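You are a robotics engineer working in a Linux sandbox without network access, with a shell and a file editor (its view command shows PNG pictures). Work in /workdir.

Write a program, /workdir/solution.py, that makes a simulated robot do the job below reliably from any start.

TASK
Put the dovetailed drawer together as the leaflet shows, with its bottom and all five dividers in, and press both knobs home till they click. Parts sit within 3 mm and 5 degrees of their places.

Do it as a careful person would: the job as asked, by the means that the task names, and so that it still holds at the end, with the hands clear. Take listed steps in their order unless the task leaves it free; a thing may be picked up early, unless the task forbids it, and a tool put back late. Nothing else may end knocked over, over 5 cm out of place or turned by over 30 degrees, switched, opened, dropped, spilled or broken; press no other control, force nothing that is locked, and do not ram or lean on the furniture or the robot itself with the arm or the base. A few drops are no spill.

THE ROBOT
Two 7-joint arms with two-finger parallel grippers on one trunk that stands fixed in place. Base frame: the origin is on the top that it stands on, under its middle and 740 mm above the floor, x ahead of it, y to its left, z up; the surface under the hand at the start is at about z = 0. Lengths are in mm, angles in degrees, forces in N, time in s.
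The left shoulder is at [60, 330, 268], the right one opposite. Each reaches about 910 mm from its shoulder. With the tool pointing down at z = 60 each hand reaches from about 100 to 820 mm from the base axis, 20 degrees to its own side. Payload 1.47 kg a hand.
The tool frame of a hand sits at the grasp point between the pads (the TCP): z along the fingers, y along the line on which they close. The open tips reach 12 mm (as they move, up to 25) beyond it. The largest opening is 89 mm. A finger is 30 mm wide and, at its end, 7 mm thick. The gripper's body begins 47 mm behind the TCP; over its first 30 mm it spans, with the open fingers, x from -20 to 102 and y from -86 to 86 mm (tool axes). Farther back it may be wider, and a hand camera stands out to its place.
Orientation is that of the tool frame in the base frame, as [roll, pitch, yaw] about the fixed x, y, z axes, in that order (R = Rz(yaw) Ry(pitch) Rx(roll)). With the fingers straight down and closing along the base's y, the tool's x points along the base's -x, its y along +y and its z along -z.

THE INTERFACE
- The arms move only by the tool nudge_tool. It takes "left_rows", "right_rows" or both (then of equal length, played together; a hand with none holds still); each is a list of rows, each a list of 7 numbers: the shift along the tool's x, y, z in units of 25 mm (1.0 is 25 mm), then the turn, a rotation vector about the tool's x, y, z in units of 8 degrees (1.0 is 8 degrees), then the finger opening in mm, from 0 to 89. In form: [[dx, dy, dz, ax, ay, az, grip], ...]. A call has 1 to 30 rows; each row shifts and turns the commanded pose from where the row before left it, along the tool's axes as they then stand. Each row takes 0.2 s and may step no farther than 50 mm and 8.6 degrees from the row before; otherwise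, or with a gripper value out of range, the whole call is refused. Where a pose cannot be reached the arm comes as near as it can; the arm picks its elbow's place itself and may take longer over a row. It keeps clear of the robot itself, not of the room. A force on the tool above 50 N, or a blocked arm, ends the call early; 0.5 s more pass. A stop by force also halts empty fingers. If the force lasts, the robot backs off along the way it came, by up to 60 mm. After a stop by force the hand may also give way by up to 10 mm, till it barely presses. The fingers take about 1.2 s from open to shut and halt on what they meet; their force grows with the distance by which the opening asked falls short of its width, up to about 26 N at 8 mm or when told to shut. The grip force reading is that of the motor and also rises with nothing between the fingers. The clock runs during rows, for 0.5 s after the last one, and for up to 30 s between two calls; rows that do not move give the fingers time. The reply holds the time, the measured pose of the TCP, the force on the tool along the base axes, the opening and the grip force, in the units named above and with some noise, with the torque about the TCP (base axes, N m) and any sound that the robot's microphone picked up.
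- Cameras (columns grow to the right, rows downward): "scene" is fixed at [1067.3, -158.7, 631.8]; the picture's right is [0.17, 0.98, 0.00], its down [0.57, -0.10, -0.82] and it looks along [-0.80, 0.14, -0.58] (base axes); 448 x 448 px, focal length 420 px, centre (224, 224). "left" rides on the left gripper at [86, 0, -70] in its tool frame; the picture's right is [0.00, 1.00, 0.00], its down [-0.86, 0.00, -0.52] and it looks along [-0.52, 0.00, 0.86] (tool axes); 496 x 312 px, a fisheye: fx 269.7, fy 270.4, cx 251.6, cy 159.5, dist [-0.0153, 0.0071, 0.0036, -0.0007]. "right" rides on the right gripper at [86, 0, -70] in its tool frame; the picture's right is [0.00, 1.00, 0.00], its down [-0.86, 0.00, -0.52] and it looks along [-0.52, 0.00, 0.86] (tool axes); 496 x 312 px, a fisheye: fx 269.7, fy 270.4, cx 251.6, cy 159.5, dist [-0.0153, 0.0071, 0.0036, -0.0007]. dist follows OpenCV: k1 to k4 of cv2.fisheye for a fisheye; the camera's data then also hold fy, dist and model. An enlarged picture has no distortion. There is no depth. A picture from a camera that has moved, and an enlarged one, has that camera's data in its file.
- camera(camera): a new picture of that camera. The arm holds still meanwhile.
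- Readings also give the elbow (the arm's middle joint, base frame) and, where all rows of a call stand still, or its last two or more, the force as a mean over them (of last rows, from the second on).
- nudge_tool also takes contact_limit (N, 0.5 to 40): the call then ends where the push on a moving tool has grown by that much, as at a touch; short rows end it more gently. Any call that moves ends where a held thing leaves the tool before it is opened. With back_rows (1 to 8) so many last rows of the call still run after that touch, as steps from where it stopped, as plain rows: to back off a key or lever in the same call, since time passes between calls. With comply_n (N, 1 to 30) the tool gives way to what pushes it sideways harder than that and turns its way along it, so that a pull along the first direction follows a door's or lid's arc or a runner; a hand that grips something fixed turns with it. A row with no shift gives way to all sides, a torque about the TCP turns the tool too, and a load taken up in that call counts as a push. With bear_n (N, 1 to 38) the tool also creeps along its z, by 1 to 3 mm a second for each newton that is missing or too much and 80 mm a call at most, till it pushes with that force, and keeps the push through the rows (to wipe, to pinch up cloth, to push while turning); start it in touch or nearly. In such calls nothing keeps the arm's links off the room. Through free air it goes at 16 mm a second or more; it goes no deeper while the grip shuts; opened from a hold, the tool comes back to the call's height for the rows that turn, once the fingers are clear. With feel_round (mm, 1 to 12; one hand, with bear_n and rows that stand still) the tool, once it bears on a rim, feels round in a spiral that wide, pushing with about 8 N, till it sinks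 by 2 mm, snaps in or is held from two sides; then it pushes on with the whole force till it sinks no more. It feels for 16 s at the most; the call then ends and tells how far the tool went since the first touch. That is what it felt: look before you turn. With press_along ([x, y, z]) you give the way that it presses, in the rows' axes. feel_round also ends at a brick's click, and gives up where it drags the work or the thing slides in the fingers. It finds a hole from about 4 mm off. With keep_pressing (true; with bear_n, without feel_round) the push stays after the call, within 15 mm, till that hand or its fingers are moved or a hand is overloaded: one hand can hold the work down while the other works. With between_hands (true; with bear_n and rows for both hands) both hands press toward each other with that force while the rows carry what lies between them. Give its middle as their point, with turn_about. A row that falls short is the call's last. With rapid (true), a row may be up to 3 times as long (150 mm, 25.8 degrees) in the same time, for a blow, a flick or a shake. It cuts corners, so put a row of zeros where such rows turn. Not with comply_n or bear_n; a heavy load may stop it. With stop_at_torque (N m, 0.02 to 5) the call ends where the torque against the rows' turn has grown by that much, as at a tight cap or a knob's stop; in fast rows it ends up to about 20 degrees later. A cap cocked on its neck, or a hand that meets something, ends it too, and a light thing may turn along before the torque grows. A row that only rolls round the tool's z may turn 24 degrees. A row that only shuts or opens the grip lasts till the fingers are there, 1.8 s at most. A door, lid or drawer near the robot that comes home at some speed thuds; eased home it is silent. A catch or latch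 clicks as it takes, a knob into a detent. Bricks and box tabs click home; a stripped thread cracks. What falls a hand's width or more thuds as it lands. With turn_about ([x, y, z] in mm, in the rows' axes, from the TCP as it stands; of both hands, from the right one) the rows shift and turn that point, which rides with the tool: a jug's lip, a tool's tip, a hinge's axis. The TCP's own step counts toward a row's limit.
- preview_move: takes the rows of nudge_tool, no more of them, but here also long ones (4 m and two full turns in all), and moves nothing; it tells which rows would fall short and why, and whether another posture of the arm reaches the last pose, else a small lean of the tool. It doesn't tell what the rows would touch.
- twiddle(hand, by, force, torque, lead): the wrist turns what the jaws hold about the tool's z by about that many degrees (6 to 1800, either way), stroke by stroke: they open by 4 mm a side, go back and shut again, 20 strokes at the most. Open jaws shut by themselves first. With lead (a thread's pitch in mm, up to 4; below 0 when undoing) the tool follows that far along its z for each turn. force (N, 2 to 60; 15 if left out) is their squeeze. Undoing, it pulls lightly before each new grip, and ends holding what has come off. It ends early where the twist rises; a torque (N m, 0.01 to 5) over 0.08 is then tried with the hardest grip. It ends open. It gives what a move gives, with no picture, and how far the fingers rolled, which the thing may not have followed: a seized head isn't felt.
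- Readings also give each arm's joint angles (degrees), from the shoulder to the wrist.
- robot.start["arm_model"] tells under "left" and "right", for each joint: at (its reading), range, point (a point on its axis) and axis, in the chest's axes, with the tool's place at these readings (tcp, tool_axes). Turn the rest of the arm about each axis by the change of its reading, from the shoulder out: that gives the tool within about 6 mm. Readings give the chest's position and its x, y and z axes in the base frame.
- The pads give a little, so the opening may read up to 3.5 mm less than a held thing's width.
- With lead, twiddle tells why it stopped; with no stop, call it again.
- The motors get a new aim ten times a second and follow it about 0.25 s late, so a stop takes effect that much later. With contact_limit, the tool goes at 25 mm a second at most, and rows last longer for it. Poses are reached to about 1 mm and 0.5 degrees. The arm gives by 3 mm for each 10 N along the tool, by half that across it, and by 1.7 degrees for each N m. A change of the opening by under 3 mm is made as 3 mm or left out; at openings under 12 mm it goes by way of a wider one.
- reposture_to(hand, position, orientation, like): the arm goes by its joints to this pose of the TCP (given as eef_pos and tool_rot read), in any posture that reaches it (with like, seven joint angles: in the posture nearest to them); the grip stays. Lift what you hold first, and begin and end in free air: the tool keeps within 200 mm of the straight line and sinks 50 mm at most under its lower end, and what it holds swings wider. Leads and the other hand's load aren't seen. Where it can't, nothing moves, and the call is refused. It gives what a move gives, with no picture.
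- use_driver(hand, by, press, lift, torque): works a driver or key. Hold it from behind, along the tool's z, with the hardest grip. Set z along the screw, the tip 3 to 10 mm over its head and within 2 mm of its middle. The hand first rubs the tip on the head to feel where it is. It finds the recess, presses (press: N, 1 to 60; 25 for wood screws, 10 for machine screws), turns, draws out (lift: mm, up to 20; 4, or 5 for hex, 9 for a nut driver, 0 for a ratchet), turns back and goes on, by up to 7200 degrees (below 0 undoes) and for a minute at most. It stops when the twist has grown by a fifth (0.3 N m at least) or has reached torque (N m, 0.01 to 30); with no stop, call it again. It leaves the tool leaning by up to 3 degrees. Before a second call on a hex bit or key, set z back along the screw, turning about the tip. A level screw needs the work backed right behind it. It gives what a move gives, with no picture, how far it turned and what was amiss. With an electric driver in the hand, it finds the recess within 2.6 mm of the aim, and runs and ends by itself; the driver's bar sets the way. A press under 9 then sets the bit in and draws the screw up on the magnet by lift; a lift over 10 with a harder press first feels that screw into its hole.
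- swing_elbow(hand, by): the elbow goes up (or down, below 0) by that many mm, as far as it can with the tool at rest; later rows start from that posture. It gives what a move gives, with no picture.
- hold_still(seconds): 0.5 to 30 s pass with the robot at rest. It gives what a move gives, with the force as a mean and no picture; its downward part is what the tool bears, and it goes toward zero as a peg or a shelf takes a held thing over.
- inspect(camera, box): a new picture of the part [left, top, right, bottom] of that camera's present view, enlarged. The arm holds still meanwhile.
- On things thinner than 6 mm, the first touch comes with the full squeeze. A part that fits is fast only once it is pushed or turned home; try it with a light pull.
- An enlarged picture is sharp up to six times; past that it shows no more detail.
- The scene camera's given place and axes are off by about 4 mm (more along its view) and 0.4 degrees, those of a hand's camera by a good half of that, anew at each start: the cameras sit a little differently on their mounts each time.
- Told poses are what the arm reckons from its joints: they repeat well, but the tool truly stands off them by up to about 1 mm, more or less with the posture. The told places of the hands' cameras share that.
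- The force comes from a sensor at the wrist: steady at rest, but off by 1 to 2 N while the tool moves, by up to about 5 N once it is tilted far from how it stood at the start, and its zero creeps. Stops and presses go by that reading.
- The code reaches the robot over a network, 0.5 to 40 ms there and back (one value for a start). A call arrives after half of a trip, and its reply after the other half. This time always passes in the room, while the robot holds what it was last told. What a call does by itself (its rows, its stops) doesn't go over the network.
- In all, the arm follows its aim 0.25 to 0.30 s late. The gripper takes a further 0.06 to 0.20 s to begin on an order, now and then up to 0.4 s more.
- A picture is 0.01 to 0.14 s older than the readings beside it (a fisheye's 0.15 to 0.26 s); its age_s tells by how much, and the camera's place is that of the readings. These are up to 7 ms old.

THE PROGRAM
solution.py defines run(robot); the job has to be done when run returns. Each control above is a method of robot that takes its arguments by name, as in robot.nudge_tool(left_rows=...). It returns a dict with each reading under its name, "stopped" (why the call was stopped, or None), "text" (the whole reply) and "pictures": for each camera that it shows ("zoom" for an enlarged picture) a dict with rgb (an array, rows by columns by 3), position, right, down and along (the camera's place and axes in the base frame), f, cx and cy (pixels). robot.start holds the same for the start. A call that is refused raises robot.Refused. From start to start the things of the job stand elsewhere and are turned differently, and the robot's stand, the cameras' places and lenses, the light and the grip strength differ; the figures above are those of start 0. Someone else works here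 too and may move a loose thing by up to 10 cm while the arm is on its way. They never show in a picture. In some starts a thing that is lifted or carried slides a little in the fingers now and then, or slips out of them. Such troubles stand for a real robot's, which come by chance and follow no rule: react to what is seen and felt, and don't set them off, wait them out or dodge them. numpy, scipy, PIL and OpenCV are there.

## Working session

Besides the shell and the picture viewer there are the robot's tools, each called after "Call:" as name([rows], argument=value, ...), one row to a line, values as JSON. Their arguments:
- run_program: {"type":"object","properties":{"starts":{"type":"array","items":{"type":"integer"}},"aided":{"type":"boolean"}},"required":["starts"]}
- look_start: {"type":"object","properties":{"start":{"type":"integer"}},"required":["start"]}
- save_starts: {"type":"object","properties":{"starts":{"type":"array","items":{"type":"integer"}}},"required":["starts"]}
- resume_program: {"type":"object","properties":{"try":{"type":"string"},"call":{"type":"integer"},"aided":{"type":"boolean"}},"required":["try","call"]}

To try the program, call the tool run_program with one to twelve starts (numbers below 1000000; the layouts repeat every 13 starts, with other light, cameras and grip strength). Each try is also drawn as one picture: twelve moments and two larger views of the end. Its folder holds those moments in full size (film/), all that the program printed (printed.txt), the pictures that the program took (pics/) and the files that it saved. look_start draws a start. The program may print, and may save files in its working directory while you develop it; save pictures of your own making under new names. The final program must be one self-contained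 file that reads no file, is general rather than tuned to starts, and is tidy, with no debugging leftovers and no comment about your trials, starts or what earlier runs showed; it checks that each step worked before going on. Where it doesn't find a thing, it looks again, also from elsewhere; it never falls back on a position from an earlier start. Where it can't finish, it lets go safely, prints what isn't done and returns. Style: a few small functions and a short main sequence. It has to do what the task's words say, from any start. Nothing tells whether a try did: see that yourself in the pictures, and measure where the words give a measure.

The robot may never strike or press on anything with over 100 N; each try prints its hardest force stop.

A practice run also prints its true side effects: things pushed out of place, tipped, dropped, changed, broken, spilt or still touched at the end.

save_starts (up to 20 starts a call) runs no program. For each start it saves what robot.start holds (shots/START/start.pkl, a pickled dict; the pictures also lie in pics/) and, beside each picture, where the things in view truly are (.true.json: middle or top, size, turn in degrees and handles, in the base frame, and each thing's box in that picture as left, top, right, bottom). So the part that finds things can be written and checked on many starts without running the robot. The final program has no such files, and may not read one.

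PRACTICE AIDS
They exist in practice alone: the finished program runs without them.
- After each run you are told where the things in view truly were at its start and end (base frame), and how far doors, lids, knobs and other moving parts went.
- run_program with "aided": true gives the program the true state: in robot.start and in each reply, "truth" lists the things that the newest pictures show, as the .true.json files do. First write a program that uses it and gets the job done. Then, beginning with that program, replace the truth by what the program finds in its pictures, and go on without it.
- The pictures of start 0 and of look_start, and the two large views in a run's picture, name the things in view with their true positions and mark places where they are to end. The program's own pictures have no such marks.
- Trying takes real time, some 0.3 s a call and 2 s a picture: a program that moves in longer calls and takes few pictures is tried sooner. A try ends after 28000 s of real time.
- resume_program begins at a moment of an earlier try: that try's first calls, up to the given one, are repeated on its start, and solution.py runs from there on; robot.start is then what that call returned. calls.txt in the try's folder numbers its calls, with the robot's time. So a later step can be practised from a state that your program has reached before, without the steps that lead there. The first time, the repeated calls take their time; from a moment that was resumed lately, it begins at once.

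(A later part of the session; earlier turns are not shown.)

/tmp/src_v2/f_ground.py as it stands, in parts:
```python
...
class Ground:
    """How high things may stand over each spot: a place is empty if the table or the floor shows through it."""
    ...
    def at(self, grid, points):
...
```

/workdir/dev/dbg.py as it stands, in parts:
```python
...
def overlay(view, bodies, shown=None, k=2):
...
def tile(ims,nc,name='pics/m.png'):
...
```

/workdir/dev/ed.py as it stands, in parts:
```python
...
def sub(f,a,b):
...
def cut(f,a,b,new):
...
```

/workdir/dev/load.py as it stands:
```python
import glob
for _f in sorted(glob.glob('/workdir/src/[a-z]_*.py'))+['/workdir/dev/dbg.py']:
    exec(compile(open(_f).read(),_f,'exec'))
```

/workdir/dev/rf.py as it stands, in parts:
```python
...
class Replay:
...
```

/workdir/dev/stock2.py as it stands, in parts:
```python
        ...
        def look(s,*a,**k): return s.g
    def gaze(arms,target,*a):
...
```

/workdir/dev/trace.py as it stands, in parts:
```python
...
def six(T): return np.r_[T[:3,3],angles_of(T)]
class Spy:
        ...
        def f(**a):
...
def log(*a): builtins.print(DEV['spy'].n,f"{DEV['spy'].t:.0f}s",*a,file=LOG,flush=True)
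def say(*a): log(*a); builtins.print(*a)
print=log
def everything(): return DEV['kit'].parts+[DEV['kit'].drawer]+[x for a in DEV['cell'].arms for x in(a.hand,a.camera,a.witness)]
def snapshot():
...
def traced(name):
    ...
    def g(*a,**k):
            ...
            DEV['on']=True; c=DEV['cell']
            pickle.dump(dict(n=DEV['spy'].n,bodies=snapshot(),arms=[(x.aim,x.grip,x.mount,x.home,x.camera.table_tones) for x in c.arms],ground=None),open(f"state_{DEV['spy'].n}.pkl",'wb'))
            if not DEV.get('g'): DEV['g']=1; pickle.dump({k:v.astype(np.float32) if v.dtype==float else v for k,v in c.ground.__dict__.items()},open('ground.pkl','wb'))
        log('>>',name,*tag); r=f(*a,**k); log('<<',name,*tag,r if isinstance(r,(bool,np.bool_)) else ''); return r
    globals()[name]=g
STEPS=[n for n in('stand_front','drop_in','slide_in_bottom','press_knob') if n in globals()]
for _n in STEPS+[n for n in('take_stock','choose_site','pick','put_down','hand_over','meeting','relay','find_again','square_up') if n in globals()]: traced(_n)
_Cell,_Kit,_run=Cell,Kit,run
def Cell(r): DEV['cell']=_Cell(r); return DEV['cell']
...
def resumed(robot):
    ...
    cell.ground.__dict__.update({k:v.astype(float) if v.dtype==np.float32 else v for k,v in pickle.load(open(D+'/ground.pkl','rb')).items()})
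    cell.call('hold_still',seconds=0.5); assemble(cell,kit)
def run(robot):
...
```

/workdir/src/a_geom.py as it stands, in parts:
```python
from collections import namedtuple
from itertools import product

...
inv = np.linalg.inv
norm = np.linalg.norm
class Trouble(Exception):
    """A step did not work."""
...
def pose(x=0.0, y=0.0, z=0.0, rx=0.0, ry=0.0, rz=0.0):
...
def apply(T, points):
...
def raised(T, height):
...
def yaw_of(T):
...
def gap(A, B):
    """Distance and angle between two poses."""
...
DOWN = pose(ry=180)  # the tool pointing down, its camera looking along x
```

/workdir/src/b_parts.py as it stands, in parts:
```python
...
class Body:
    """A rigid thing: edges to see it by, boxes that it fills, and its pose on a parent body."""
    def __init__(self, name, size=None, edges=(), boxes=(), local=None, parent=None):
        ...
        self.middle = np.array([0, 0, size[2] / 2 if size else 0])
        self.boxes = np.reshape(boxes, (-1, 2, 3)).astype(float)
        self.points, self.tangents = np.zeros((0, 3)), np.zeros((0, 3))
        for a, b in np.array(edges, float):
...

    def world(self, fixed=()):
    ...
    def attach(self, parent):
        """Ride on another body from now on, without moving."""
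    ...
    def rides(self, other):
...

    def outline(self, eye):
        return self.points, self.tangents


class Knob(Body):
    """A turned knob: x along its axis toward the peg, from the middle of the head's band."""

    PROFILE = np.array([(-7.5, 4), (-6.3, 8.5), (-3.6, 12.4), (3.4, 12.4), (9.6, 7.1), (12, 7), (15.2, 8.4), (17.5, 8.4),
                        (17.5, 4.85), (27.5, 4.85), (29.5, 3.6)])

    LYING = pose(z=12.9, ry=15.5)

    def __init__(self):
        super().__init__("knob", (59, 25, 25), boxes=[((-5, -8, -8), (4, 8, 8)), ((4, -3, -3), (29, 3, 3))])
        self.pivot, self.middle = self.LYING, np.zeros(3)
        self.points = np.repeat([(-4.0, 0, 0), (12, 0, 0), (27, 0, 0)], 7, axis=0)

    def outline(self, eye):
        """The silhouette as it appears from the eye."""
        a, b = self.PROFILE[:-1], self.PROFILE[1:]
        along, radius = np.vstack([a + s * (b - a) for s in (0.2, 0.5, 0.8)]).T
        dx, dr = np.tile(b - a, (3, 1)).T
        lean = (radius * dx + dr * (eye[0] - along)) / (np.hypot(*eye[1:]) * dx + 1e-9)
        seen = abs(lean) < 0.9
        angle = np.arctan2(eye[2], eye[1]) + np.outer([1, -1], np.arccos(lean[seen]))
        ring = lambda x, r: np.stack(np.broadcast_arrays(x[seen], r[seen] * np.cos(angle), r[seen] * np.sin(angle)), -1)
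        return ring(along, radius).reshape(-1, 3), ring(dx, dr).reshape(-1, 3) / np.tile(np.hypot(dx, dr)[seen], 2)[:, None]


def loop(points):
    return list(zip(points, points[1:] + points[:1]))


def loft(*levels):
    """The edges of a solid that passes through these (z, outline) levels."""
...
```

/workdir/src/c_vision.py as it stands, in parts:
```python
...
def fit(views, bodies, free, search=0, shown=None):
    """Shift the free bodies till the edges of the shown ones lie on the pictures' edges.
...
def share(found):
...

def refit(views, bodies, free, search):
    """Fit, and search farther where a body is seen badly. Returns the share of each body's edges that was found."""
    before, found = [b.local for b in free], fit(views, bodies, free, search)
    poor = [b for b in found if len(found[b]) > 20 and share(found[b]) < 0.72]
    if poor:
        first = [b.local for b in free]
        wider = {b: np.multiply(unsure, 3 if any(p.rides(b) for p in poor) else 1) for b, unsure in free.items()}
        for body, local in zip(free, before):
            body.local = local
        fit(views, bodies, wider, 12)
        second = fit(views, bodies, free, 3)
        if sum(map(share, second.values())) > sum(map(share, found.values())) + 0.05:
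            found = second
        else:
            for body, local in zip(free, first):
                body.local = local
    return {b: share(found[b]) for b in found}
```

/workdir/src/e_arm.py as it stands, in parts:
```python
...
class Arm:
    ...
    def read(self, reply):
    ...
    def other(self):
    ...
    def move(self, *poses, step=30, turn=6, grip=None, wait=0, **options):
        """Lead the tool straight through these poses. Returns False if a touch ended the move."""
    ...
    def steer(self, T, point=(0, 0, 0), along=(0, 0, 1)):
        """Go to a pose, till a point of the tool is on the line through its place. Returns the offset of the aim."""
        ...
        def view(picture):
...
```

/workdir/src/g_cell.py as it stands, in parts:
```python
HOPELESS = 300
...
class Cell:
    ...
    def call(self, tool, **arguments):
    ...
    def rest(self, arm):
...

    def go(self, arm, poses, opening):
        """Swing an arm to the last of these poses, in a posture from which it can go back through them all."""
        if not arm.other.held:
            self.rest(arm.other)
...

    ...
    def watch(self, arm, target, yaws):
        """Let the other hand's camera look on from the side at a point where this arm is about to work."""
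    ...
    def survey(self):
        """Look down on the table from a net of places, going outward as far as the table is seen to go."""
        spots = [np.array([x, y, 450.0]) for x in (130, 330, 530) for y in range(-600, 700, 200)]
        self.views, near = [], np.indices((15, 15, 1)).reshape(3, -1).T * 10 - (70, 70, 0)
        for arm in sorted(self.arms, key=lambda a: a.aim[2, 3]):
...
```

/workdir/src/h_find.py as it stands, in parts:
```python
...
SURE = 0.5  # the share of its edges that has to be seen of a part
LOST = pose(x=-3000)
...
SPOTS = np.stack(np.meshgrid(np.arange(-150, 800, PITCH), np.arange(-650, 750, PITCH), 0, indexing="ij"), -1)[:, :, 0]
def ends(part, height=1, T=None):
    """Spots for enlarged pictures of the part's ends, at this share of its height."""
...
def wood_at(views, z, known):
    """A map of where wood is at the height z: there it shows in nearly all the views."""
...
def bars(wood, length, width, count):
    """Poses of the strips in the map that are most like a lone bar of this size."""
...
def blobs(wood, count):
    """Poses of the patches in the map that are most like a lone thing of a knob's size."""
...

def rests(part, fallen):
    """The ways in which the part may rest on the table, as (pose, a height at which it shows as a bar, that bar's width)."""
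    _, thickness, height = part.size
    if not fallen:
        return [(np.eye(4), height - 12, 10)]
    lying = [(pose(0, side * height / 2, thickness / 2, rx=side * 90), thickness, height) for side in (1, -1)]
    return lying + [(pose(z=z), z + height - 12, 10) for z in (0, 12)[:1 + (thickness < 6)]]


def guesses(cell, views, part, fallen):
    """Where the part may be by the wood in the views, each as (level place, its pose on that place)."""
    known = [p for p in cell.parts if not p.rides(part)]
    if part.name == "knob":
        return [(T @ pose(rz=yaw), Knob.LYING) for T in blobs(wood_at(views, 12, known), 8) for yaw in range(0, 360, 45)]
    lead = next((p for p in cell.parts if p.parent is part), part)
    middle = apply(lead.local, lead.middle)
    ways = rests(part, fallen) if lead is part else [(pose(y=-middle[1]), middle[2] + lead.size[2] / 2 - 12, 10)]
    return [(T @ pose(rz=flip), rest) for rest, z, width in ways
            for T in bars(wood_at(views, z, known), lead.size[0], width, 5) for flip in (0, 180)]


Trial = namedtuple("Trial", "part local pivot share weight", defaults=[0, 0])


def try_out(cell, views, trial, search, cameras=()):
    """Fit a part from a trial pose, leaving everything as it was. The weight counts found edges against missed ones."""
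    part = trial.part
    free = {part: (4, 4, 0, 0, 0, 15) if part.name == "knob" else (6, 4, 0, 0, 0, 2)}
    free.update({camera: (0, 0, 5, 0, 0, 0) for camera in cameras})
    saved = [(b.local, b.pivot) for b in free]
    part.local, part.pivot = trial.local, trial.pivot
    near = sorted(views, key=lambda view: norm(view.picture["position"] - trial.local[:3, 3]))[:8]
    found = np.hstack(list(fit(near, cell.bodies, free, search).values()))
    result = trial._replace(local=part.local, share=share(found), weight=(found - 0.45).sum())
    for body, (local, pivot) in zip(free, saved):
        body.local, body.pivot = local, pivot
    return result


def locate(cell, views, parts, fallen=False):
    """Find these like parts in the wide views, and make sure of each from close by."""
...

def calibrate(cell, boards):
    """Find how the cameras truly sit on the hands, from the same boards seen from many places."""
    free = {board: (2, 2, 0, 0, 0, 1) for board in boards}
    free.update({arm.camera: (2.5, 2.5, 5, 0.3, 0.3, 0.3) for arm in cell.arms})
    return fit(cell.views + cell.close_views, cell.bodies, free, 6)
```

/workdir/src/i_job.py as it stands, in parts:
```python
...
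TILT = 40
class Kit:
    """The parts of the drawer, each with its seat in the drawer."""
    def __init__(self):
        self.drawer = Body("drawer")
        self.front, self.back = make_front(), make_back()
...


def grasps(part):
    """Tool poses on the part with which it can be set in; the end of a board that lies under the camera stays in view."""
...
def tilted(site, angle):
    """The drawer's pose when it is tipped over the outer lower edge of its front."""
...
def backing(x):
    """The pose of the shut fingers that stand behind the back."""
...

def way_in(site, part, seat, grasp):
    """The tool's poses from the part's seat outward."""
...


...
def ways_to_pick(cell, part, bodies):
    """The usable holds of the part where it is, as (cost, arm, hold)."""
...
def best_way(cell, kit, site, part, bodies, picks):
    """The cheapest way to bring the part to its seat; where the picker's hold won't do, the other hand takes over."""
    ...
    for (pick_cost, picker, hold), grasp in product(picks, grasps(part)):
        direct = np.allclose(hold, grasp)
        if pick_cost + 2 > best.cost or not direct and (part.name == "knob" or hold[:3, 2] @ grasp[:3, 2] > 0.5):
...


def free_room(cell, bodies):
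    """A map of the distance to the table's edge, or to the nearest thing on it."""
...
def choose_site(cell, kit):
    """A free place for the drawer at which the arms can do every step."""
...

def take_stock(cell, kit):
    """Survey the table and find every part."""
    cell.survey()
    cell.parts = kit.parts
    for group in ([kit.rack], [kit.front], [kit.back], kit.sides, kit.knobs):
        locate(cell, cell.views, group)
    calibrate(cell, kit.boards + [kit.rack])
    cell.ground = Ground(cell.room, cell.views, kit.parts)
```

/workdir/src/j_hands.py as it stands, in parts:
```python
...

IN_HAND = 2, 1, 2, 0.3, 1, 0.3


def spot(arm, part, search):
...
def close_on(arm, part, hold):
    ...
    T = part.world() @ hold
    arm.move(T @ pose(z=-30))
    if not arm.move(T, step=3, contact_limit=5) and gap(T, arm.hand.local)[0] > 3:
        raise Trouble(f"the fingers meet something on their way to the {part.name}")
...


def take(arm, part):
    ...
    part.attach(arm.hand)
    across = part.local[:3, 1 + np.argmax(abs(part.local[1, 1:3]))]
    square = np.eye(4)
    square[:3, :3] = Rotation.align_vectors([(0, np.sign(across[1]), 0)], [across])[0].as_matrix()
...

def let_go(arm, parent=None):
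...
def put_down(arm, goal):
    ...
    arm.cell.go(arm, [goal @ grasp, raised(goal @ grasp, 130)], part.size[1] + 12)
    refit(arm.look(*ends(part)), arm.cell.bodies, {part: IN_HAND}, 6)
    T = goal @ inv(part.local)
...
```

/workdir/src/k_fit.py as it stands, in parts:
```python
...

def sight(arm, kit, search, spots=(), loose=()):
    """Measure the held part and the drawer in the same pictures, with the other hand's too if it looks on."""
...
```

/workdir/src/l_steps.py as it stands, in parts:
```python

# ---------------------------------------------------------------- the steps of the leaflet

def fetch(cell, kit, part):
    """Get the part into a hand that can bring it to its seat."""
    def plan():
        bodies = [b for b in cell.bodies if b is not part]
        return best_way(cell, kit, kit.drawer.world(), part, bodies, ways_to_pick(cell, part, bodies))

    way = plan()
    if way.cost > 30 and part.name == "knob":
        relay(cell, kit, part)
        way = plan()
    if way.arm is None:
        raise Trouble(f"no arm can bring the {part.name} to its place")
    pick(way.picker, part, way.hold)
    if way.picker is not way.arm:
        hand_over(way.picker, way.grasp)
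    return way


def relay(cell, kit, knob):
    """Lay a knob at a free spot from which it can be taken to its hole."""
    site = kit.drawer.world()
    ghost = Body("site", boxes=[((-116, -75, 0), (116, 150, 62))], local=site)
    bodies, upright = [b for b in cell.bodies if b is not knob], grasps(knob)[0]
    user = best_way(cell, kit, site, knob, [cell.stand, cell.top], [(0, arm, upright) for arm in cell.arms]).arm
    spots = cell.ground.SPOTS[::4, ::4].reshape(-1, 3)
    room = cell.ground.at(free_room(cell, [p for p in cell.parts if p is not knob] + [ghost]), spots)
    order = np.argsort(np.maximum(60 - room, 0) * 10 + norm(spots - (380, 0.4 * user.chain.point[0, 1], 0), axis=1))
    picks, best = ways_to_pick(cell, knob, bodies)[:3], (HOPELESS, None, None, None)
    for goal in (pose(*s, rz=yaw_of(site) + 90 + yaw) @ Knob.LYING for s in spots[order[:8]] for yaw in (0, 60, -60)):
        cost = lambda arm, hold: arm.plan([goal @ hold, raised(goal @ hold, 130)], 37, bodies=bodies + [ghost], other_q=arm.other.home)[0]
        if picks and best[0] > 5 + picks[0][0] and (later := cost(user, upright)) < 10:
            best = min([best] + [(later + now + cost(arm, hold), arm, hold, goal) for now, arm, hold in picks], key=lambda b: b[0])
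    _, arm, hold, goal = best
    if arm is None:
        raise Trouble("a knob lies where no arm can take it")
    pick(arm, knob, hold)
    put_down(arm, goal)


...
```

```bash
cd /workdir && cp -r src /tmp/src_v3 && cat > /tmp/e.py <<'E'
exec(open('dev/ed.py').read())
B='src/b_parts.py'
cut(B,'class Knob(Body):','def loop(','''class Knob(Body):
    """A turned knob: x along its axis toward the peg, from the middle of the head's band."""

    PROFILE = np.array([(-7.5, 4), (-6.3, 8.5), (-3.6, 12.4), (3.4, 12.4), (9.6, 7.1), (12, 7), (15.2, 8.4), (17.5, 8.4),
                        (17.5, 4.85), (27.5, 4.85), (29.5, 3.6)])
    LYING = pose(z=12.9, ry=15.5)

    def __init__(self):
        super().__init__("knob", (59, 25, 25), boxes=[((-5, -8, -8), (4, 8, 8)), ((4, -3, -3), (29, 3, 3))])
        self.pivot, self.middle, self.pressed = self.LYING, np.zeros(3), False
        self.points = np.repeat([(-4.0, 0, 0), (12, 0, 0), (27, 0, 0)], 7, axis=0)

    def outline(self, eye):
        """The silhouette as it appears from the eye: of its cones and rims, the points whose rays only graze it."""
        ring = lambda x, r, angle: np.stack(np.broadcast_arrays(x, r * np.cos(angle), r * np.sin(angle)), -1).reshape(-1, 3)
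        a, b = self.PROFILE[:-1], self.PROFILE[1:]
        along, radius = np.vstack([a + s * (b - a) for s in (0.2, 0.5, 0.8)]).T
        dx, dr = np.tile((b - a) / norm(b - a, axis=1)[:, None], (3, 1)).T
        lean = (radius * dx + dr * (eye[0] - along)) / (np.hypot(*eye[1:]) * dx + 1e-9)
        angle = np.arctan2(eye[2], eye[1]) + np.outer([1, -1], np.arccos(np.clip(lean, -1, 1)))
        around = np.linspace(0, 2 * np.pi, 36, endpoint=False)[:, None]
        points = np.vstack([ring(along, radius, angle), ring(*self.PROFILE.T, around)])
        tangents = np.vstack([ring(dx, dr, angle), ring(0, np.ones(len(self.PROFILE)), around + np.pi / 2)])
        rays = points[:, None] + np.arange(-35, 35, 0.5)[:, None] * ((points - eye) / norm(points - eye, axis=1)[:, None])[:, None]
        depth = np.interp(rays[..., 0], *self.PROFILE.T, left=0, right=0) - norm(rays[..., 1:], axis=2)
        keep = depth.max(1) < 0.06
        return points[keep], tangents[keep]


''')
sub(B,'''        self.boxes = np.reshape(boxes, (-1, 2, 3)).astype(float)
''','''        self.boxes = np.reshape(boxes, (-1, 2, 3)).astype(float)
''')
sub(B,'''    def outline(self, eye):
        return self.points, self.tangents
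''','''    def corners(self):
        return np.array(list(product(*self.boxes[0].T)))

    def outline(self, eye):
        return self.points, self.tangents
''')
V='src/c_vision.py'
cut(V,'def refit(',None,'''def refit(views, bodies, free, search):
    """Fit, and search farther where a free body is seen badly. Returns the share of each body's edges that was found."""
    before, found = [b.local for b in free], fit(views, bodies, free, search)
    poor = [b for b in found if (b in free or b.name == "front") and len(found[b]) > 20 and share(found[b]) < 0.7]
    if poor:
        first = [b.local for b in free]
        for body, local in zip(free, before):
            body.local = local
        fit(views, bodies, {b: np.multiply(free[b], 3 if any(p.rides(b) for p in poor) else 1) for b in free}, 12)
        second = fit(views, bodies, free, 3)
        if sum(map(weight, second.values())) > sum(map(weight, found.values())) + 10:
            found = second
        else:
            for body, local in zip(free, first):
                body.local = local
    return {b: share(found[b]) for b in found}


''')
sub(V,'def refit(','''def weight(found):
    """The evidence for a fit: the edge points found against those missed."""
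    return (found - 0.45).sum()


def refit(''')
F='src/h_find.py'
cut(F,'def rests(','def calibrate(','''def rests(part, fallen):
    """The ways in which the part may rest, as (pose, a height at which it shows as a bar, that bar's width)."""
    _, thickness, height = part.size
    if fallen:
        return [(pose(0, side * height / 2, thickness / 2, rx=side * 90), thickness, height) for side in (1, -1)]
    if part.name == "bottom":
        return [(pose(z=12 + height, rx=180), height, 10)]
    return [(pose(z=12), height, 10) if thickness < 6 else (np.eye(4), height - 12, 10)]


def guesses(cell, views, part, fallen):
    """Where the part may be by the wood in the views, each as (level place, its pose on that place)."""
    known = [p for p in cell.parts if not p.rides(part)]
    if part.name == "knob":
        return [(T @ pose(rz=yaw), Knob.LYING) for T in blobs(wood_at(views, 12, known), 8) for yaw in range(0, 360, 45)]
    lead = next((p for p in cell.parts if p.parent is part), part)
    middle = apply(lead.local, lead.middle)
    ways = rests(part, fallen) if lead is part else [(pose(y=-middle[1]), middle[2] + lead.size[2] / 2 - 12, 10)]
    return [(T @ pose(rz=flip), rest) for rest, z, width in ways
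            for T in bars(wood_at(views, z, known), lead.size[0], width, 5) for flip in (0, 180)]


Trial = namedtuple("Trial", "part local pivot share weight", defaults=[0, 0])


def try_out(cell, views, trial, search, rise=0):
    """Fit a part that is not yet found from a trial pose; rise is how unsure its height is."""
    part = trial.part
    part.local, part.pivot = trial.local, trial.pivot
    near = sorted(views, key=lambda view: norm(view.picture["position"] - trial.local[:3, 3]))[:8]
    unsure = (4, 4, rise, 0, 0, 15) if part.name == "knob" else (5, 4, rise, 0, 0, 2)
    found = np.hstack(list(fit(near, cell.bodies, {part: unsure}, search).values()))
    local, part.local = raised(part.local, trial.local[2, 3] - part.local[2, 3]), LOST
    return trial._replace(local=local, share=share(found), weight=weight(found))


def locate(cell, parts, fallen=False, hunches=()):
    """Find these like parts in the wide views, and make sure of each from close by."""
    places = guesses(cell, cell.views, parts[0], fallen)
    trials = [Trial(part, T @ rest, rest) for part in parts for T, rest in places] + list(hunches)
    trials = [try_out(cell, cell.views, trial, 10) for trial in trials]
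    for _ in range(3 + 2 * len(parts)):
        trials = [t for t in trials if t.part.local is LOST]
        best = max(trials, key=lambda t: t.share, default=None)
        if best is None or best.share < 0.25:
            break
        middle, yaw = apply(best.local, best.part.middle), yaw_of(best.local)
        here = [t for t in trials if norm(apply(t.local, t.part.middle) - middle) < 30]
        trials = [t for t in trials if not any(t is h for h in here)]
        arm = cell.gaze(cell.arms, middle, (yaw + 90, yaw - 90), (75, 55))
        close = arm.look(*ends(best.part, T=best.local)) if arm else cell.views
        results = sorted((try_out(cell, close, t, 6, 3) for t in here), key=lambda t: -t.weight)
        results += [try_out(cell, close, results[0]._replace(part=p), 4, 3) for p in parts if p.local is LOST]
        print("LOCATE", best.part.name, middle[:2], round(best.share, 2), [f"{t.part.name[0]} {t.share:.2f} {t.weight:.0f}" for t in results[:3] + results[len(here):]])
        best = max(results, key=lambda t: t.weight)
        if best.share > (0.7 if best.part.name == "knob" else 0.6):
            best.part.local, best.part.pivot = best.local, best.pivot
            cell.close_views += close if arm else []


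''')
cut(F,'def calibrate(',None,'''def calibrate(cell, boards):
    """Find how the cameras truly sit on the hands, from the same boards seen from many places."""
    free = {board: (2, 2, 0, 0, 0, 1) for board in boards if board.parent is None and board.local is not LOST}
    if free:
        free.update({arm.camera: (2.5, 2.5, 5, 0.3, 0.3, 0.3) for arm in cell.arms})
        fit(cell.views + cell.close_views, cell.bodies, free, 6)


''')
J='src/i_job.py'
sub(J,'self.drawer = Body("drawer")','self.drawer = Body("drawer", (232, 18, 62), local=LOST)')
sub(J,'''def way_in(site''','''def pressing(knob, before):
    """The pose of the shut fingers that stand so far before the head of a seated knob."""
    return knob.seat @ pose(-24.5 - before, 0, 12) @ DOWN


def way_in(site''')
sub(J,'direct = np.allclose(hold, grasp)','direct = np.less(gap(hold, grasp), (25, 12)).all()')
cut(J,'def take_stock(',None,'''def take_stock(cell, kit):
    """Survey the table, and find the drawer and every part that is not in it."""
    holders = [body for body in (kit.drawer, kit.rack) if any(part.parent is body for part in kit.parts)]
    groups = [[body] for body in holders] + [[kit.front], [kit.back], kit.sides, [kit.bottom], kit.dividers[:2],
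                                             kit.dividers[2:], kit.knobs]
    groups = [loose for group in groups if (loose := [part for part in group if part.parent is None])]
    hunches = [Trial(part, part.local, part.pivot) for group in groups for part in group if part.local is not LOST]
    for hunch in hunches:
        hunch.part.local = LOST
    cell.parts = kit.parts
    cell.survey()
    for fallen, group in product((False, True), groups):
        lost = [part for part in group if part.local is LOST]
        if lost:
            locate(cell, lost, fallen, [hunch for hunch in hunches if hunch.part in lost])
            if lost[0] in (kit.front, *kit.sides) and not hunches:
                calibrate(cell, kit.boards + [kit.rack])
    cell.ground = Ground(cell.room, cell.views, kit.parts)
''')
sub('src/g_cell.py','''    def go(self, arm, poses, opening):
        """Swing an arm to the last of these poses, in a posture from which it can go back through them all."""
        if not arm.other.held:''','''    def go(self, arm, poses, opening, alone=True):
        """Swing an arm to the last of these poses, in a posture from which it can go back through them all."""
        if alone and not arm.other.held:''')
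sub('src/g_cell.py','self.views, near = [], np','self.views, self.close_views, near = [], [], np')
H='src/j_hands.py'
sub(H,'''IN_HAND = 2, 1, 2, 0.3, 1, 0.3
''','''def in_hand(part):
    """How unsure the pose of a part between the fingers is."""
    return (1.5, 0.7, 1.5, 0, 4, 2) if part.name == "knob" else (2, 1, 2, 0.3, 1, 0.3)
''')
sub(H,'{part: IN_HAND}','{part: in_hand(part)}')
sub(H,'''    arm.move(T @ pose(z=-30))
''','''    arm.move(T @ pose(z=-30))
''')
sub(H,'''    across = part.local[:3, 1 + np.argmax(abs(part.local[1, 1:3]))]
''','''    across = part.local[:3, 1 + np.argmax(abs(part.local[1, 1:3]))]
''')
K='src/k_fit.py'
cut(K,'def sight(',None,'''def misfit(kit, part, seat):
    """How far each corner of the part is from its place; the corners that a side carries count from that side."""
    places, carriers = apply(seat, part.corners()), [side.world() @ inv(side.seat) for side in kit.sides]
    frames = [kit.drawer.world()] * 2 if part in kit.sides + kit.knobs else carriers
    return np.where(places[:, :1] < 0, *[apply(inv(T) @ part.world(), part.corners()) for T in frames]) - places


def sight(arm, kit, search, spots=(), loose=None):
    """Measure the drawer, and a held or loose part, in the same pictures; with the other hand's too if it looks on."""
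    tipped, views = kit.drawer.parent is not None, arm.look(*spots)
    free = {kit.drawer: (1.5, 1.5, 1.5, 0.7, 0.4, 0.5) if tipped else (1.5, 1.5, 0.7, 0, 0, 0.5)}
    if arm.other.watching:
        free[arm.other.witness] = 1.5, 1.5, 1.5, 0.3, 0.3, 0.3
        views += arm.other.look(*spots, camera=arm.other.witness)
    for side in kit.sides:
        if side.parent is kit.drawer:
            free[side] = (0, 0, 0.7, 0.3, 1, 0.7) if tipped else (0, 0, 0, 0, 0, 0.2 if kit.back.parent is kit.drawer else 0.7)
    if loose:
        free[loose] = (2, 0.3, 0.3, 0, 1, 1) if loose in kit.knobs else (0.5, 0.5, 2, 0, 1, 0.3)
    if arm.held:
        free[arm.held] = in_hand(arm.held)
    seen = refit(views, arm.cell.bodies, free, search)
    if max(seen.get(board, 0) for board in kit.boards if board.parent is kit.drawer) < SURE:
        raise Trouble("the drawer is not where it was")
    if loose and seen[loose] < SURE:
        loose.attach(None)
        raise Trouble(f"the {loose.name} is not in its seat")


class Insertion:
    """The line along which the held part goes into its seat; places on it count in mm before the seat."""

    def __init__(self, arm, kit, seat):
        self.arm, self.kit, self.seat, self.part = arm, kit, seat, arm.held
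        self.start = norm(entry(self.part))
        self.out, self.offset = entry(self.part) / self.start, np.eye(4)

    def place(self, before):
        T = pose(*self.out * before) @ self.seat
        return guide(self.kit, self.part, T[1, 3]) @ T

    def left(self):
        return (self.part.world() - self.place(0))[:3, 3] @ self.kit.drawer.world()[:3, :3] @ self.out

    def line_up(self):
        """Stand the part just before the entry, by what the cameras see of both."""
        for search in (4, 0, 0):
            sight(self.arm, self.kit, search, ends(self.part, 0))
            lead = apply(self.part.local, (29, 0, 0) if self.part in self.kit.knobs else (0, 0, 0))
            T = self.place(self.start) @ inv(self.part.local)
            change = norm(apply(T, lead) - apply(self.arm.hand.local, lead))
            self.offset = self.arm.steer(T, lead, self.kit.drawer.world()[:3, :3] @ self.out)
            if change < 1.5 and not search:
                break

    def go(self, before, step, **options):
        return self.arm.move(self.offset @ self.place(before) @ inv(self.part.local), step=step, **options)

    def feel(self):
        """Bear lightly where the part has caught, and go from side to side. Returns whether it has sunk."""
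        caught = self.left()
        for along, width in ((0, 1.6), (0, 2.4), (1, 2.4), (0, 3.2)):
            T = self.arm.aim
            self.arm.move(T @ pose(along, width), T @ pose(-along, -width), T, step=0.45, bear_n=3)
            print("FEEL", round(caught, 1), round(self.left(), 1), self.arm.force)
            if self.left() < caught - 2:
                return True
        return False

    def push(self):
        """Go on to the seat, and look. Returns whether the part got there."""
        knob = self.part in self.kit.knobs
        for _ in range(3):
            self.go(-2 if knob else -7, 0.7 if knob else 1.2, contact_limit=3 if knob else 5)
            print("LEFT", self.part.name, round(self.left(), 1), self.arm.force)
            sight(self.arm, self.kit, 4, ends(self.part))
            print("LEFT", self.part.name, round(self.left(), 1), misfit(self.kit, self.part, self.seat)[[0, 3, 4, 7]].ravel())
            if self.left() < 3:
                return self.part is not self.kit.bottom or abs(misfit(self.kit, self.part, self.seat)[:, 2]).max() < 3.5
            if not (knob or self.feel()):
                break
        return False

    def slide_home(self):
        """Bring the part into its seat and let go of it; where it catches, back out and line it up afresh."""
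        for _ in range(3):
            self.line_up()
            if self.push():
                let_go(self.arm, self.kit.drawer)
                return self.assume_home()
            self.go(self.start, 4)
        self.go(self.start + 20, 10)
        raise Trouble(f"the {self.part.name} does not go in")

    def assume_home(self):
        self.part.local = inv(self.kit.drawer.world()) @ self.place(0)

    def make_sure(self):
        """Look whether the board that was let go is home; where an end stands out, press it with the shut fingers."""
        arm, part = self.arm, self.part
        arm.move(arm.aim @ pose(z=-60), step=10)
        above = arm.aim
        for _ in range(4):
            sight(arm, self.kit, 4, ends(part), part)
            proud = misfit(self.kit, part, self.seat) @ self.out
            print("PROUD", part.name, proud[[1, 5]])
            if proud.max() < 2.2:
                return self.assume_home()
            flip = 0 if above[:3, 0] @ part.world()[:3, 0] < 0 else 180
            T = part.world() @ pose(0.55 * part.corners()[np.argmax(proud), 0], 0, part.size[2] + 25, rz=flip) @ DOWN
            arm.move(T @ pose(z=-8), grip=0, wait=4)
            arm.move(T @ pose(z=proud.max() + 6), step=1.2, contact_limit=12)
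            arm.move(T @ pose(z=-8), above)
            self.assume_home()
        part.attach(None)
        raise Trouble(f"the {part.name} does not go home")


''')
open('src/l_steps.py','w').write('''# ---------------------------------------------------------------- the steps of the leaflet

def fetch(cell, kit, part):
    """Get the part into a hand that can bring it to its seat."""
    def plan():
        bodies = [b for b in cell.bodies if b is not part]
        picks = [(0, arm, inv(part.local)) for arm in cell.arms if arm.held is part] or ways_to_pick(cell, part, bodies)
        return best_way(cell, kit, kit.drawer.world(), part, bodies, picks)

    if part.world()[0, 3] < -2000 or kit.drawer.local is LOST:
        raise Trouble(f"the {'drawer' if kit.drawer.local is LOST else part.name} is not to be seen")
    way = plan()
    if way.cost > 30 and part in kit.knobs and part.parent is None:
        relay(cell, kit, part)
        way = plan()
    if way.arm is None:
        raise Trouble(f"no arm can bring the {part.name} to its place")
    if not way.picker.held:
        pick(way.picker, part, way.hold)
    if way.picker is not way.arm:
        hand_over(way.picker, way.grasp)
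    return way


def free_places(cell, kit, part, arm):
    """Places on the table with room for the part, handy for this arm, and the bodies that are in the way there."""
    site = Body("site", boxes=[((-116, -75, 0), (116, 150, 62))], local=kit.drawer.world())
    others = [p for p in cell.parts if p is not part] + [site]
    spots = cell.ground.SPOTS[::4, ::4].reshape(-1, 3)
    lack = np.maximum(part.size[0] / 2 + 30 - cell.ground.at(free_room(cell, others), spots), 0)
    order = np.argsort(10 * lack + norm(spots - (380, 0.4 * arm.chain.point[0, 1], 0), axis=1))
    places = [pose(*spot, rz=yaw_of(site.local) + 90 + yaw) for spot in spots[order[:8]] for yaw in (0, 60, -60)]
    return places, others + [cell.stand, cell.top]


def relay(cell, kit, knob):
    """Lay a knob at a free spot from which it can be taken to its hole."""
    upright = grasps(knob)[0]
    user = best_way(cell, kit, kit.drawer.world(), knob, [cell.stand, cell.top], [(0, arm, upright) for arm in cell.arms]).arm
    places, bodies = free_places(cell, kit, knob, user or cell.arms[0])
    picks, best = ways_to_pick(cell, knob, bodies[:-3] + bodies[-2:])[:3], (HOPELESS, None, None, None)
    for goal in (place @ Knob.LYING for place in places):
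        cost = lambda arm, hold: arm.plan([goal @ hold, raised(goal @ hold, 130)], 37, bodies=bodies, other_q=arm.other.home)[0]
        if user and picks and best[0] > 5 + picks[0][0] and (later := cost(user, upright)) < 10:
            best = min([best] + [(later + now + cost(arm, hold), arm, hold, goal) for now, arm, hold in picks], key=lambda b: b[0])
    _, arm, hold, goal = best
    if arm is None:
        raise Trouble("a knob lies where no arm can take it")
    pick(arm, knob, hold)
    put_down(arm, goal)


def set_aside(cell, kit, arm):
    """Put the held part down at a free spot."""
    part = arm.held
    places, bodies = free_places(cell, kit, part, arm)
    level = raised(DOWN, -apply(DOWN @ part.local, part.corners())[:, 2].min())
    T = min((place @ level for place in places), key=lambda T: arm.plan([T, raised(T, 130)], arm.opening + 12, bodies=bodies)[0])
    put_down(arm, T @ part.local)


def stand_front(cell, kit, front):
    if front.local is not LOST and front.parent is None:
        kit.drawer.local = choose_site(cell, kit)
        for knob in kit.knobs:
            if (abs(apply(inv(kit.drawer.local), knob.world()[:3, 3])[:2] - (0, 45)) < (145, 135)).all():
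                relay(cell, kit, knob)
    put_down(fetch(cell, kit, front).arm, kit.drawer.world() @ front.seat)
    kit.drawer.local = front.world() @ inv(front.seat)
    front.attach(kit.drawer)


def approach(cell, kit, part):
    """Fetch a part, bring it near its seat and let the other hand's camera look on. Returns its line of insertion."""
    way, site = fetch(cell, kit, part), kit.drawer.world()
    cell.go(way.arm, way_in(site, part, way.seat, inv(part.local)), part.size[1] + 6)
    sight(way.arm, kit, 6)
    line = Insertion(way.arm, kit, way.seat)
    line.go(line.start + 12, 30)
    T = line.place(0)
    if part in kit.knobs:
        cell.watch(way.arm, apply(T, (10, 0, 0)), (yaw_of(T) - 75, yaw_of(T) + 75))
    else:
        cell.watch(way.arm, T[:3, 3] * (1, 1, 0) + (0, 0, 65), (yaw_of(T) + 90, yaw_of(T) - 90))
    return line


def drop_in(cell, kit, part):
    line = approach(cell, kit, part)
    line.slide_home()
    line.make_sure()
    line.arm.move(raised(line.arm.aim, 70))


@contextmanager
def tipped_up(holder, kit, grasp):
    """Hold the drawer by its front with its rear raised, so that a hand can come level with the grooves."""
    sight(holder, kit, 5)
    site, offset = kit.drawer.world(), close_on(holder, kit.front, grasp)
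    kit.drawer.attach(holder.hand)
    holder.watching, holder.held, holder.witness.local = True, kit.drawer, np.eye(4)
    arc = [offset @ tilted(site, angle) @ kit.front.seat @ grasp for angle in range(0, TILT + 1, 2)]
    try:
        if not holder.move(*arc):
            raise Trouble("the drawer cannot be tipped")
        for side in kit.sides:
            side.local = side.local @ inv(side.pivot) @ pose(ry=2) @ side.pivot
        yield
    finally:
        holder.other.move(holder.other.aim @ pose(z=-15), raised(holder.other.aim @ pose(z=-15), 60))
        holder.move(*[T for T in arc[::-1] if gap(T, arc[0])[1] < gap(holder.aim, arc[0])[1] + 1])
        holder.watching, holder.held, kit.drawer.parent, kit.drawer.local = False, None, None, site
        for side in kit.sides:
            side.local = side.seat
        holder.move(grip=32, wait=1)
        holder.move(raised(holder.aim, 130))


def slide_in_bottom(cell, kit, bottom):
    way, site = fetch(cell, kit, bottom), kit.drawer.world()
    arm, holder = way.arm, way.arm.other
    cell.go(arm, way_in(site, bottom, way.seat, inv(bottom.local)), 12)
    holder.move(grip=36, wait=1)
    cell.go(holder, way.aid, 36)
    with tipped_up(holder, kit, inv(site @ kit.front.seat) @ way.aid[1]):
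        for search in (6, 3):
            sight(arm, kit, search, [(apply(side.world(), (76, 0, 25)), 80) for side in kit.sides])
        line = Insertion(arm, kit, way.seat)
        line.go(line.start + 12, 30)
        line.slide_home()
        line.make_sure()
    bottom.local = way.seat
    sight(holder, kit, 5)


def set_knob(cell, kit, knob):
    line = approach(cell, kit, knob)
    line.slide_home()
    out = pose(*-25 * knob.world()[:3, 0]) @ line.arm.aim
    line.arm.move(out, raised(out, 110))


def brace(arm, kit, T):
    """Stand the shut fingers at this pose behind the back."""
    site = kit.drawer.world()
    arm.cell.go(arm, [site @ T, raised(site @ T, 130)], 0)
    sight(arm, kit, 4)
    T = kit.drawer.world() @ T
    arm.move(raised(T, 60) @ pose(x=4))
    if not arm.move(T @ pose(x=4), step=4, contact_limit=6):
        raise Trouble("there is no room behind the drawer")
    arm.move(T)


def press_knob(cell, kit, knob):
    """Press the knob home with one hand's shut fingers against the other's."""
    site, bodies = kit.drawer.world(), [b for b in cell.bodies if b is not knob]
    arm = best_way(cell, kit, site, knob, bodies, [(0, a, grasps(knob)[0]) for a in cell.arms]).arm or cell.arms[0]
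    for hand in cell.arms:
        hand.move(grip=0, wait=1)
    brace(arm.other, kit, backing(knob.seat[0, 3]))
    cell.go(arm, [site @ pressing(knob, 0), site @ pressing(knob, 14), raised(site @ pressing(knob, 14), 110)], 0, alone=False)
    sight(arm, kit, 5, ends(knob), knob)
    site, arm.heard = kit.drawer.world(), ""
    arm.move(site @ pressing(knob, 14))
    for force in (24, 38):
        arm.move(site @ pressing(knob, -25), step=1.5, contact_limit=force)
        print("KNOB", force, arm.heard, (inv(site @ pressing(knob, 0)) @ arm.hand.local)[:3, 3], arm.force, arm.other.force)
        if "snap" in arm.heard or "click" in arm.heard:
            break
    arm.move(site @ pressing(knob, 14), step=4)
    arm.other.move(arm.other.aim @ pose(x=5), raised(arm.other.aim @ pose(x=5), 130))
    arm.move(raised(arm.aim, 70))
    knob.local = knob.seat
    sight(arm, kit, 5, ends(knob), knob)
    print("PROUD knob", misfit(kit, knob, knob.seat).mean(0))
    if misfit(kit, knob, knob.seat)[:, 1].mean() < -2.5:
        raise Trouble("a knob does not go home")
    knob.pressed, knob.local = True, knob.seat
    arm.move(raised(arm.aim, 60))


# ---------------------------------------------------------------- the job

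def leaflet(kit):
    """The steps in their order, each with its part."""
    return ([(stand_front, kit.front)] + [(drop_in, side) for side in kit.sides] + [(slide_in_bottom, kit.bottom)]
            + [(drop_in, part) for part in [kit.back] + kit.dividers] + [(set_knob, knob) for knob in kit.knobs])


def assemble(cell, kit):
    """Do the steps that are still to be done."""
    for step, part in leaflet(kit):
        if part.parent is not kit.drawer:
            step(cell, kit, part)
        if part in kit.knobs and not part.pressed:
            press_knob(cell, kit, part)


def stand_clear(cell):
    """Draw both hands back from the work, and rest the arms."""
    for arm in sorted(cell.arms, key=lambda arm: arm.held is not None):
        if not arm.held and arm.grip < arm.opening - 3:
            arm.move(grip=min(arm.opening + 12, 89), wait=1)
        if arm.aim[2, 3] < 170 or arm.aim[2, 2] > -0.5:
            arm.move(arm.aim @ pose(z=-100), step=15)
    for arm in sorted(cell.arms, key=lambda arm: -arm.aim[2, 3]):
        cell.rest(arm)


def prepare(cell, kit, setbacks):
    """Make ready for another go: a held part gets a few tries, else everything is looked for afresh."""
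    if setbacks:
        stand_clear(cell)
    for arm in cell.arms:
        if arm.held and arm.held is not kit.bottom and setbacks[-3:] == [arm.held] * 3:
            set_aside(cell, kit, arm)
    if not any(arm.held for arm in cell.arms):
        take_stock(cell, kit)


def finish(cell, kit):
    """Put down what is still held, take the hands clear and say what is not done."""
    for _ in range(3):
        try:
            stand_clear(cell)
            for arm in (arm for arm in cell.arms if arm.held):
                set_aside(cell, kit, arm)
                cell.rest(arm)
            break
        except (Trouble, cell.robot.Refused) as trouble:
            print(f"Setback: {trouble}.")
    missing = [p.name for _, p in leaflet(kit) if p.parent is not kit.drawer or p in kit.knobs and not p.pressed]
    print(f"Not done: {', '.join(missing)}." if missing else "The drawer is together, and both knobs are home.")


def run(robot):
    cell, kit, setbacks = Cell(robot), Kit(), []
    while len(setbacks) < 10:
        try:
            prepare(cell, kit, setbacks)
            assemble(cell, kit)
            break
        except (Trouble, robot.Refused) as trouble:
            print(f"Setback: {trouble}.")
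            setbacks.append(cell.arms[0].held or cell.arms[1].held)
    finish(cell, kit)
''')
sub('src/a_geom.py','from itertools import product','from contextlib import contextmanager\nfrom itertools import product')
T='dev/trace.py'
sub(T,"('stand_front','drop_in','slide_in_bottom','press_knob')","('stand_front','drop_in','slide_in_bottom','set_knob','press_knob')")
sub(T,"'relay','find_again','square_up')","'relay','set_aside','stand_clear','finish')")
sub(T,"print=log\n","def print(*a): (say if str(a[0]).startswith(('Setback','Not done','The drawer')) else log)(*a,*([f\"@{DEV['spy'].n}\"] if str(a[0]).startswith('Setback') else []))\n")
sub(T,"    cell.call('hold_still',seconds=0.5); assemble(cell,kit)","""    for k,p in zip(kit.knobs,S.get('pressed',(0,0))): k.pressed=p
    for b in B:
        if b.local[0,3]<-2900: b.local=LOST
    cell.call('hold_still',seconds=0.5)
    _p=prepare; globals().update(Cell=lambda r:cell,Kit=lambda:kit,prepare=lambda c,k,s:s and _p(c,k,s)); _run(robot)""")
sub(T,"ground=None),open(","pressed=[k.pressed for k in DEV['kit'].knobs]),open(")
sub(T,"        log('>>',name,*tag); r=f(*a,**k);","        if name=='take_stock': DEV['on']=False; DEV['g']=0\n        log('>>',name,*tag); r=f(*a,**k);")
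E
python3 /tmp/e.py; sed -i 's/; print(\[six(inv(a.mount)@a.camera.local) for a in R.cell.arms\],np.array.*$/; print([six(inv(a.mount)@a.camera.local) for a in R.cell.arms])/' dev/stock2.py
(python3 dev/stock2.py 024_start27 > /tmp/o1 2>&1 & python3 dev/stock2.py 024_start29 024_start28; wait; cat /tmp/o1) 2>&1 | sed 's/np.float64//g; s/array//g' | tr -d "'"
```

```text
024_start29 8
LOCATE rack [263.67 230.75] 0.52 [r 0.82 377, r 0.82 376, r 0.82 376]
LOCATE front [206.21 -61.14] 0.79 [f 0.97 167, f 0.60 57, f 0.97 168, f 0.97 168]
LOCATE back [ 247.66 -352.93] 0.78 [b 0.75 150, b 0.74 148, b 0.75 151, b 0.75 151]
LOCATE right side [ 331.67 -274.85] 0.83 [r 0.81 196, l 0.79 113, r 0.55 32, l 0.78 111, r 0.82 199]
LOCATE left side [ 332.01 -222.11] 0.82 [l 0.82 198, l 0.60 48, l 0.81 196, l 0.81 196]
LOCATE knob [ 468.52 -399.03] 0.98 [k 0.94 122, k 0.94 122, k 0.93 119, k 0.94 121, k 0.94 121]
LOCATE knob [  92.82 -156.29] 0.91 [k 0.91 114, k 0.90 112, k 0.42 -6, k 0.92 115]
[([ 0.25,  1.82, -6.36,  0.21,  0.01,  0.08]), ([ 2.75, -0.11, -1.53,  0.07, -0.31,  0.18])]
    front [205. -61.   0. -73.];    left side [ 332. -222.    0.   -3.];    right side [ 332. -275.    0.    5.];    back [ 248. -353.    0.   -1.];    rack [ 265.  229.    0. -122.];    knob [ 468. -399.   13.  106.];    knob [  94. -156.   13. -105.];108s
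024_start28 7
LOCATE rack [321.71 216.03] 0.63 [r 0.81 415, r 0.81 416, r 0.81 416]
LOCATE front [199.78 -56.36] 0.78 [f 1.00 211, f 0.66 99, f 1.00 210, f 1.00 210]
LOCATE back [ 285.4  -359.56] 0.78 [b 0.78 167, b 0.77 163, b 0.78 167, b 0.78 167]
LOCATE right side [ 342.18 -306.71] 0.83 [r 0.80 187, l 0.81 118, r 0.57 41, l 0.80 116, r 0.81 190]
LOCATE left side [ 297.12 -239.65] 0.82 [l 0.90 238, l 0.58 43, l 0.90 240, l 0.90 240]
LOCATE knob [ 302.33 -173.56] 0.99 [k 0.93 120, k 0.93 120, k 0.93 120, k 0.94 122, k 0.94 122]
LOCATE knob [114.44 -65.62] 0.97 [k 0.98 135, k 0.95 128, k 0.35 -20, k 0.96 132]
[([ 0.5 , -0.86, -4.1 , -0.01, -0.23, -0.08]), ([-0.77, -0.39,  0.99, -0.17, -0.18, -0.05])]
    front [199. -56.   0. -70.];    left side [ 297. -239.    0.  -12.];    right side [ 342. -307.    0.    1.];    back [ 286. -359.    0. -175.];    rack [ 321.  216.    0. -123.];    knob [ 302. -173.   13.   -4.];    knob [ 114.  -67.   13. -169.];94s
024_start27 9
LOCATE rack [317.85 158.63] 0.67 [r 0.79 334, r 0.80 347, r 0.80 347]
LOCATE front [238.49 -86.96] 0.54 [f 0.97 238, f 0.74 112, f 0.97 241, f 0.97 241]
LOCATE back [ 289.91 -399.91] 0.77 [b 0.76 159, b 0.74 147, b 0.77 160, b 0.77 160]
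LOCATE left side [ 412.68 -253.16] 0.87 [l 0.79 167, r 0.71 74, l 0.54 30, l 0.79 168, r 0.72 78]
LOCATE right side [ 355.53 -347.14] 0.83 [r 0.94 164, r 0.39 -33, r 0.94 163, r 0.94 163]
LOCATE knob [ 292.   -189.33] 0.99 [k 0.91 112, k 0.91 112, k 0.91 111, k 0.91 112, k 0.91 112]
LOCATE knob [  98.51 -156.41] 0.83 [k 0.93 117, k 0.93 116, k 0.41 -9, k 0.93 117]
[([-1.2 , -1.29,  3.08,  0.11, -0.  , -0.16]), ([ 1.13,  3.37,  1.09,  0.12, -0.13, -0.1 ])]
    front [238. -87.   0. -92.];    left side [ 412. -253.    0.   17.];    right side [ 355. -347.    0.   -7.];    back [ 290. -400.    0. -175.];    rack [320. 160.   0. -61.];    knob [ 291. -190.   13.  -21.];    knob [  99. -156.   13.  -12.];124s
```

```bash
cd /workdir && cat > /tmp/t2.py <<'E'
__name__='x'; exec(open('/workdir/dev/rf.py').read())
R=Replay('026_start28'); ims=[]
import time
for i,ks in ((97,[1]),(98,[1]),(99,[]),(102,[1,3]),(128,[1,3]),(146,[1])):
    V,B,free,search=R.at(i,'before'); knob=[k for k in R.kit.knobs if k in free or k.parent is R.kit.drawer][-1]
    if knob.parent in [a.hand for a in R.cell.arms]:
        free[knob]=in_hand(knob); knob.local=pose(y=-knob.local[1,3])@knob.local
    elif knob.parent: free[knob]=(2, 0.3, 0.3, 0, 1, 1)
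    old=knob.local; t=time.time(); r=fit(V,B,free,search); print(i,round(share(r[knob]),2),len(r[knob]),six(inv(old)@knob.local),round(time.time()-t,1))
    for k in ks: ims.append(overlay(V[k],B,[knob],1)[60:400,60:440])
tile(ims,4)
E
python3 /tmp/t2.py
```

```text
97 0.98 192 [ 1.1  -0.78  0.48  0.1   0.   -0.36] 0.1
98 0.98 138 [-0.26  0.3   0.21  0.03  0.   -0.09] 0.1
99 1.0 41 [-0.09  0.82 -0.44  0.02 -0.93 -0.08] 0.3
102 0.96 192 [-0.43  1.03  0.68  0.4  -1.38 -1.47] 0.8
128 0.95 188 [-0.05  0.99  0.63 -0.05 -0.99  0.17] 1.0
146 0.95 130 [-0.51 -0.08 -0.02 -0.    0.18  0.01] 0.5
```

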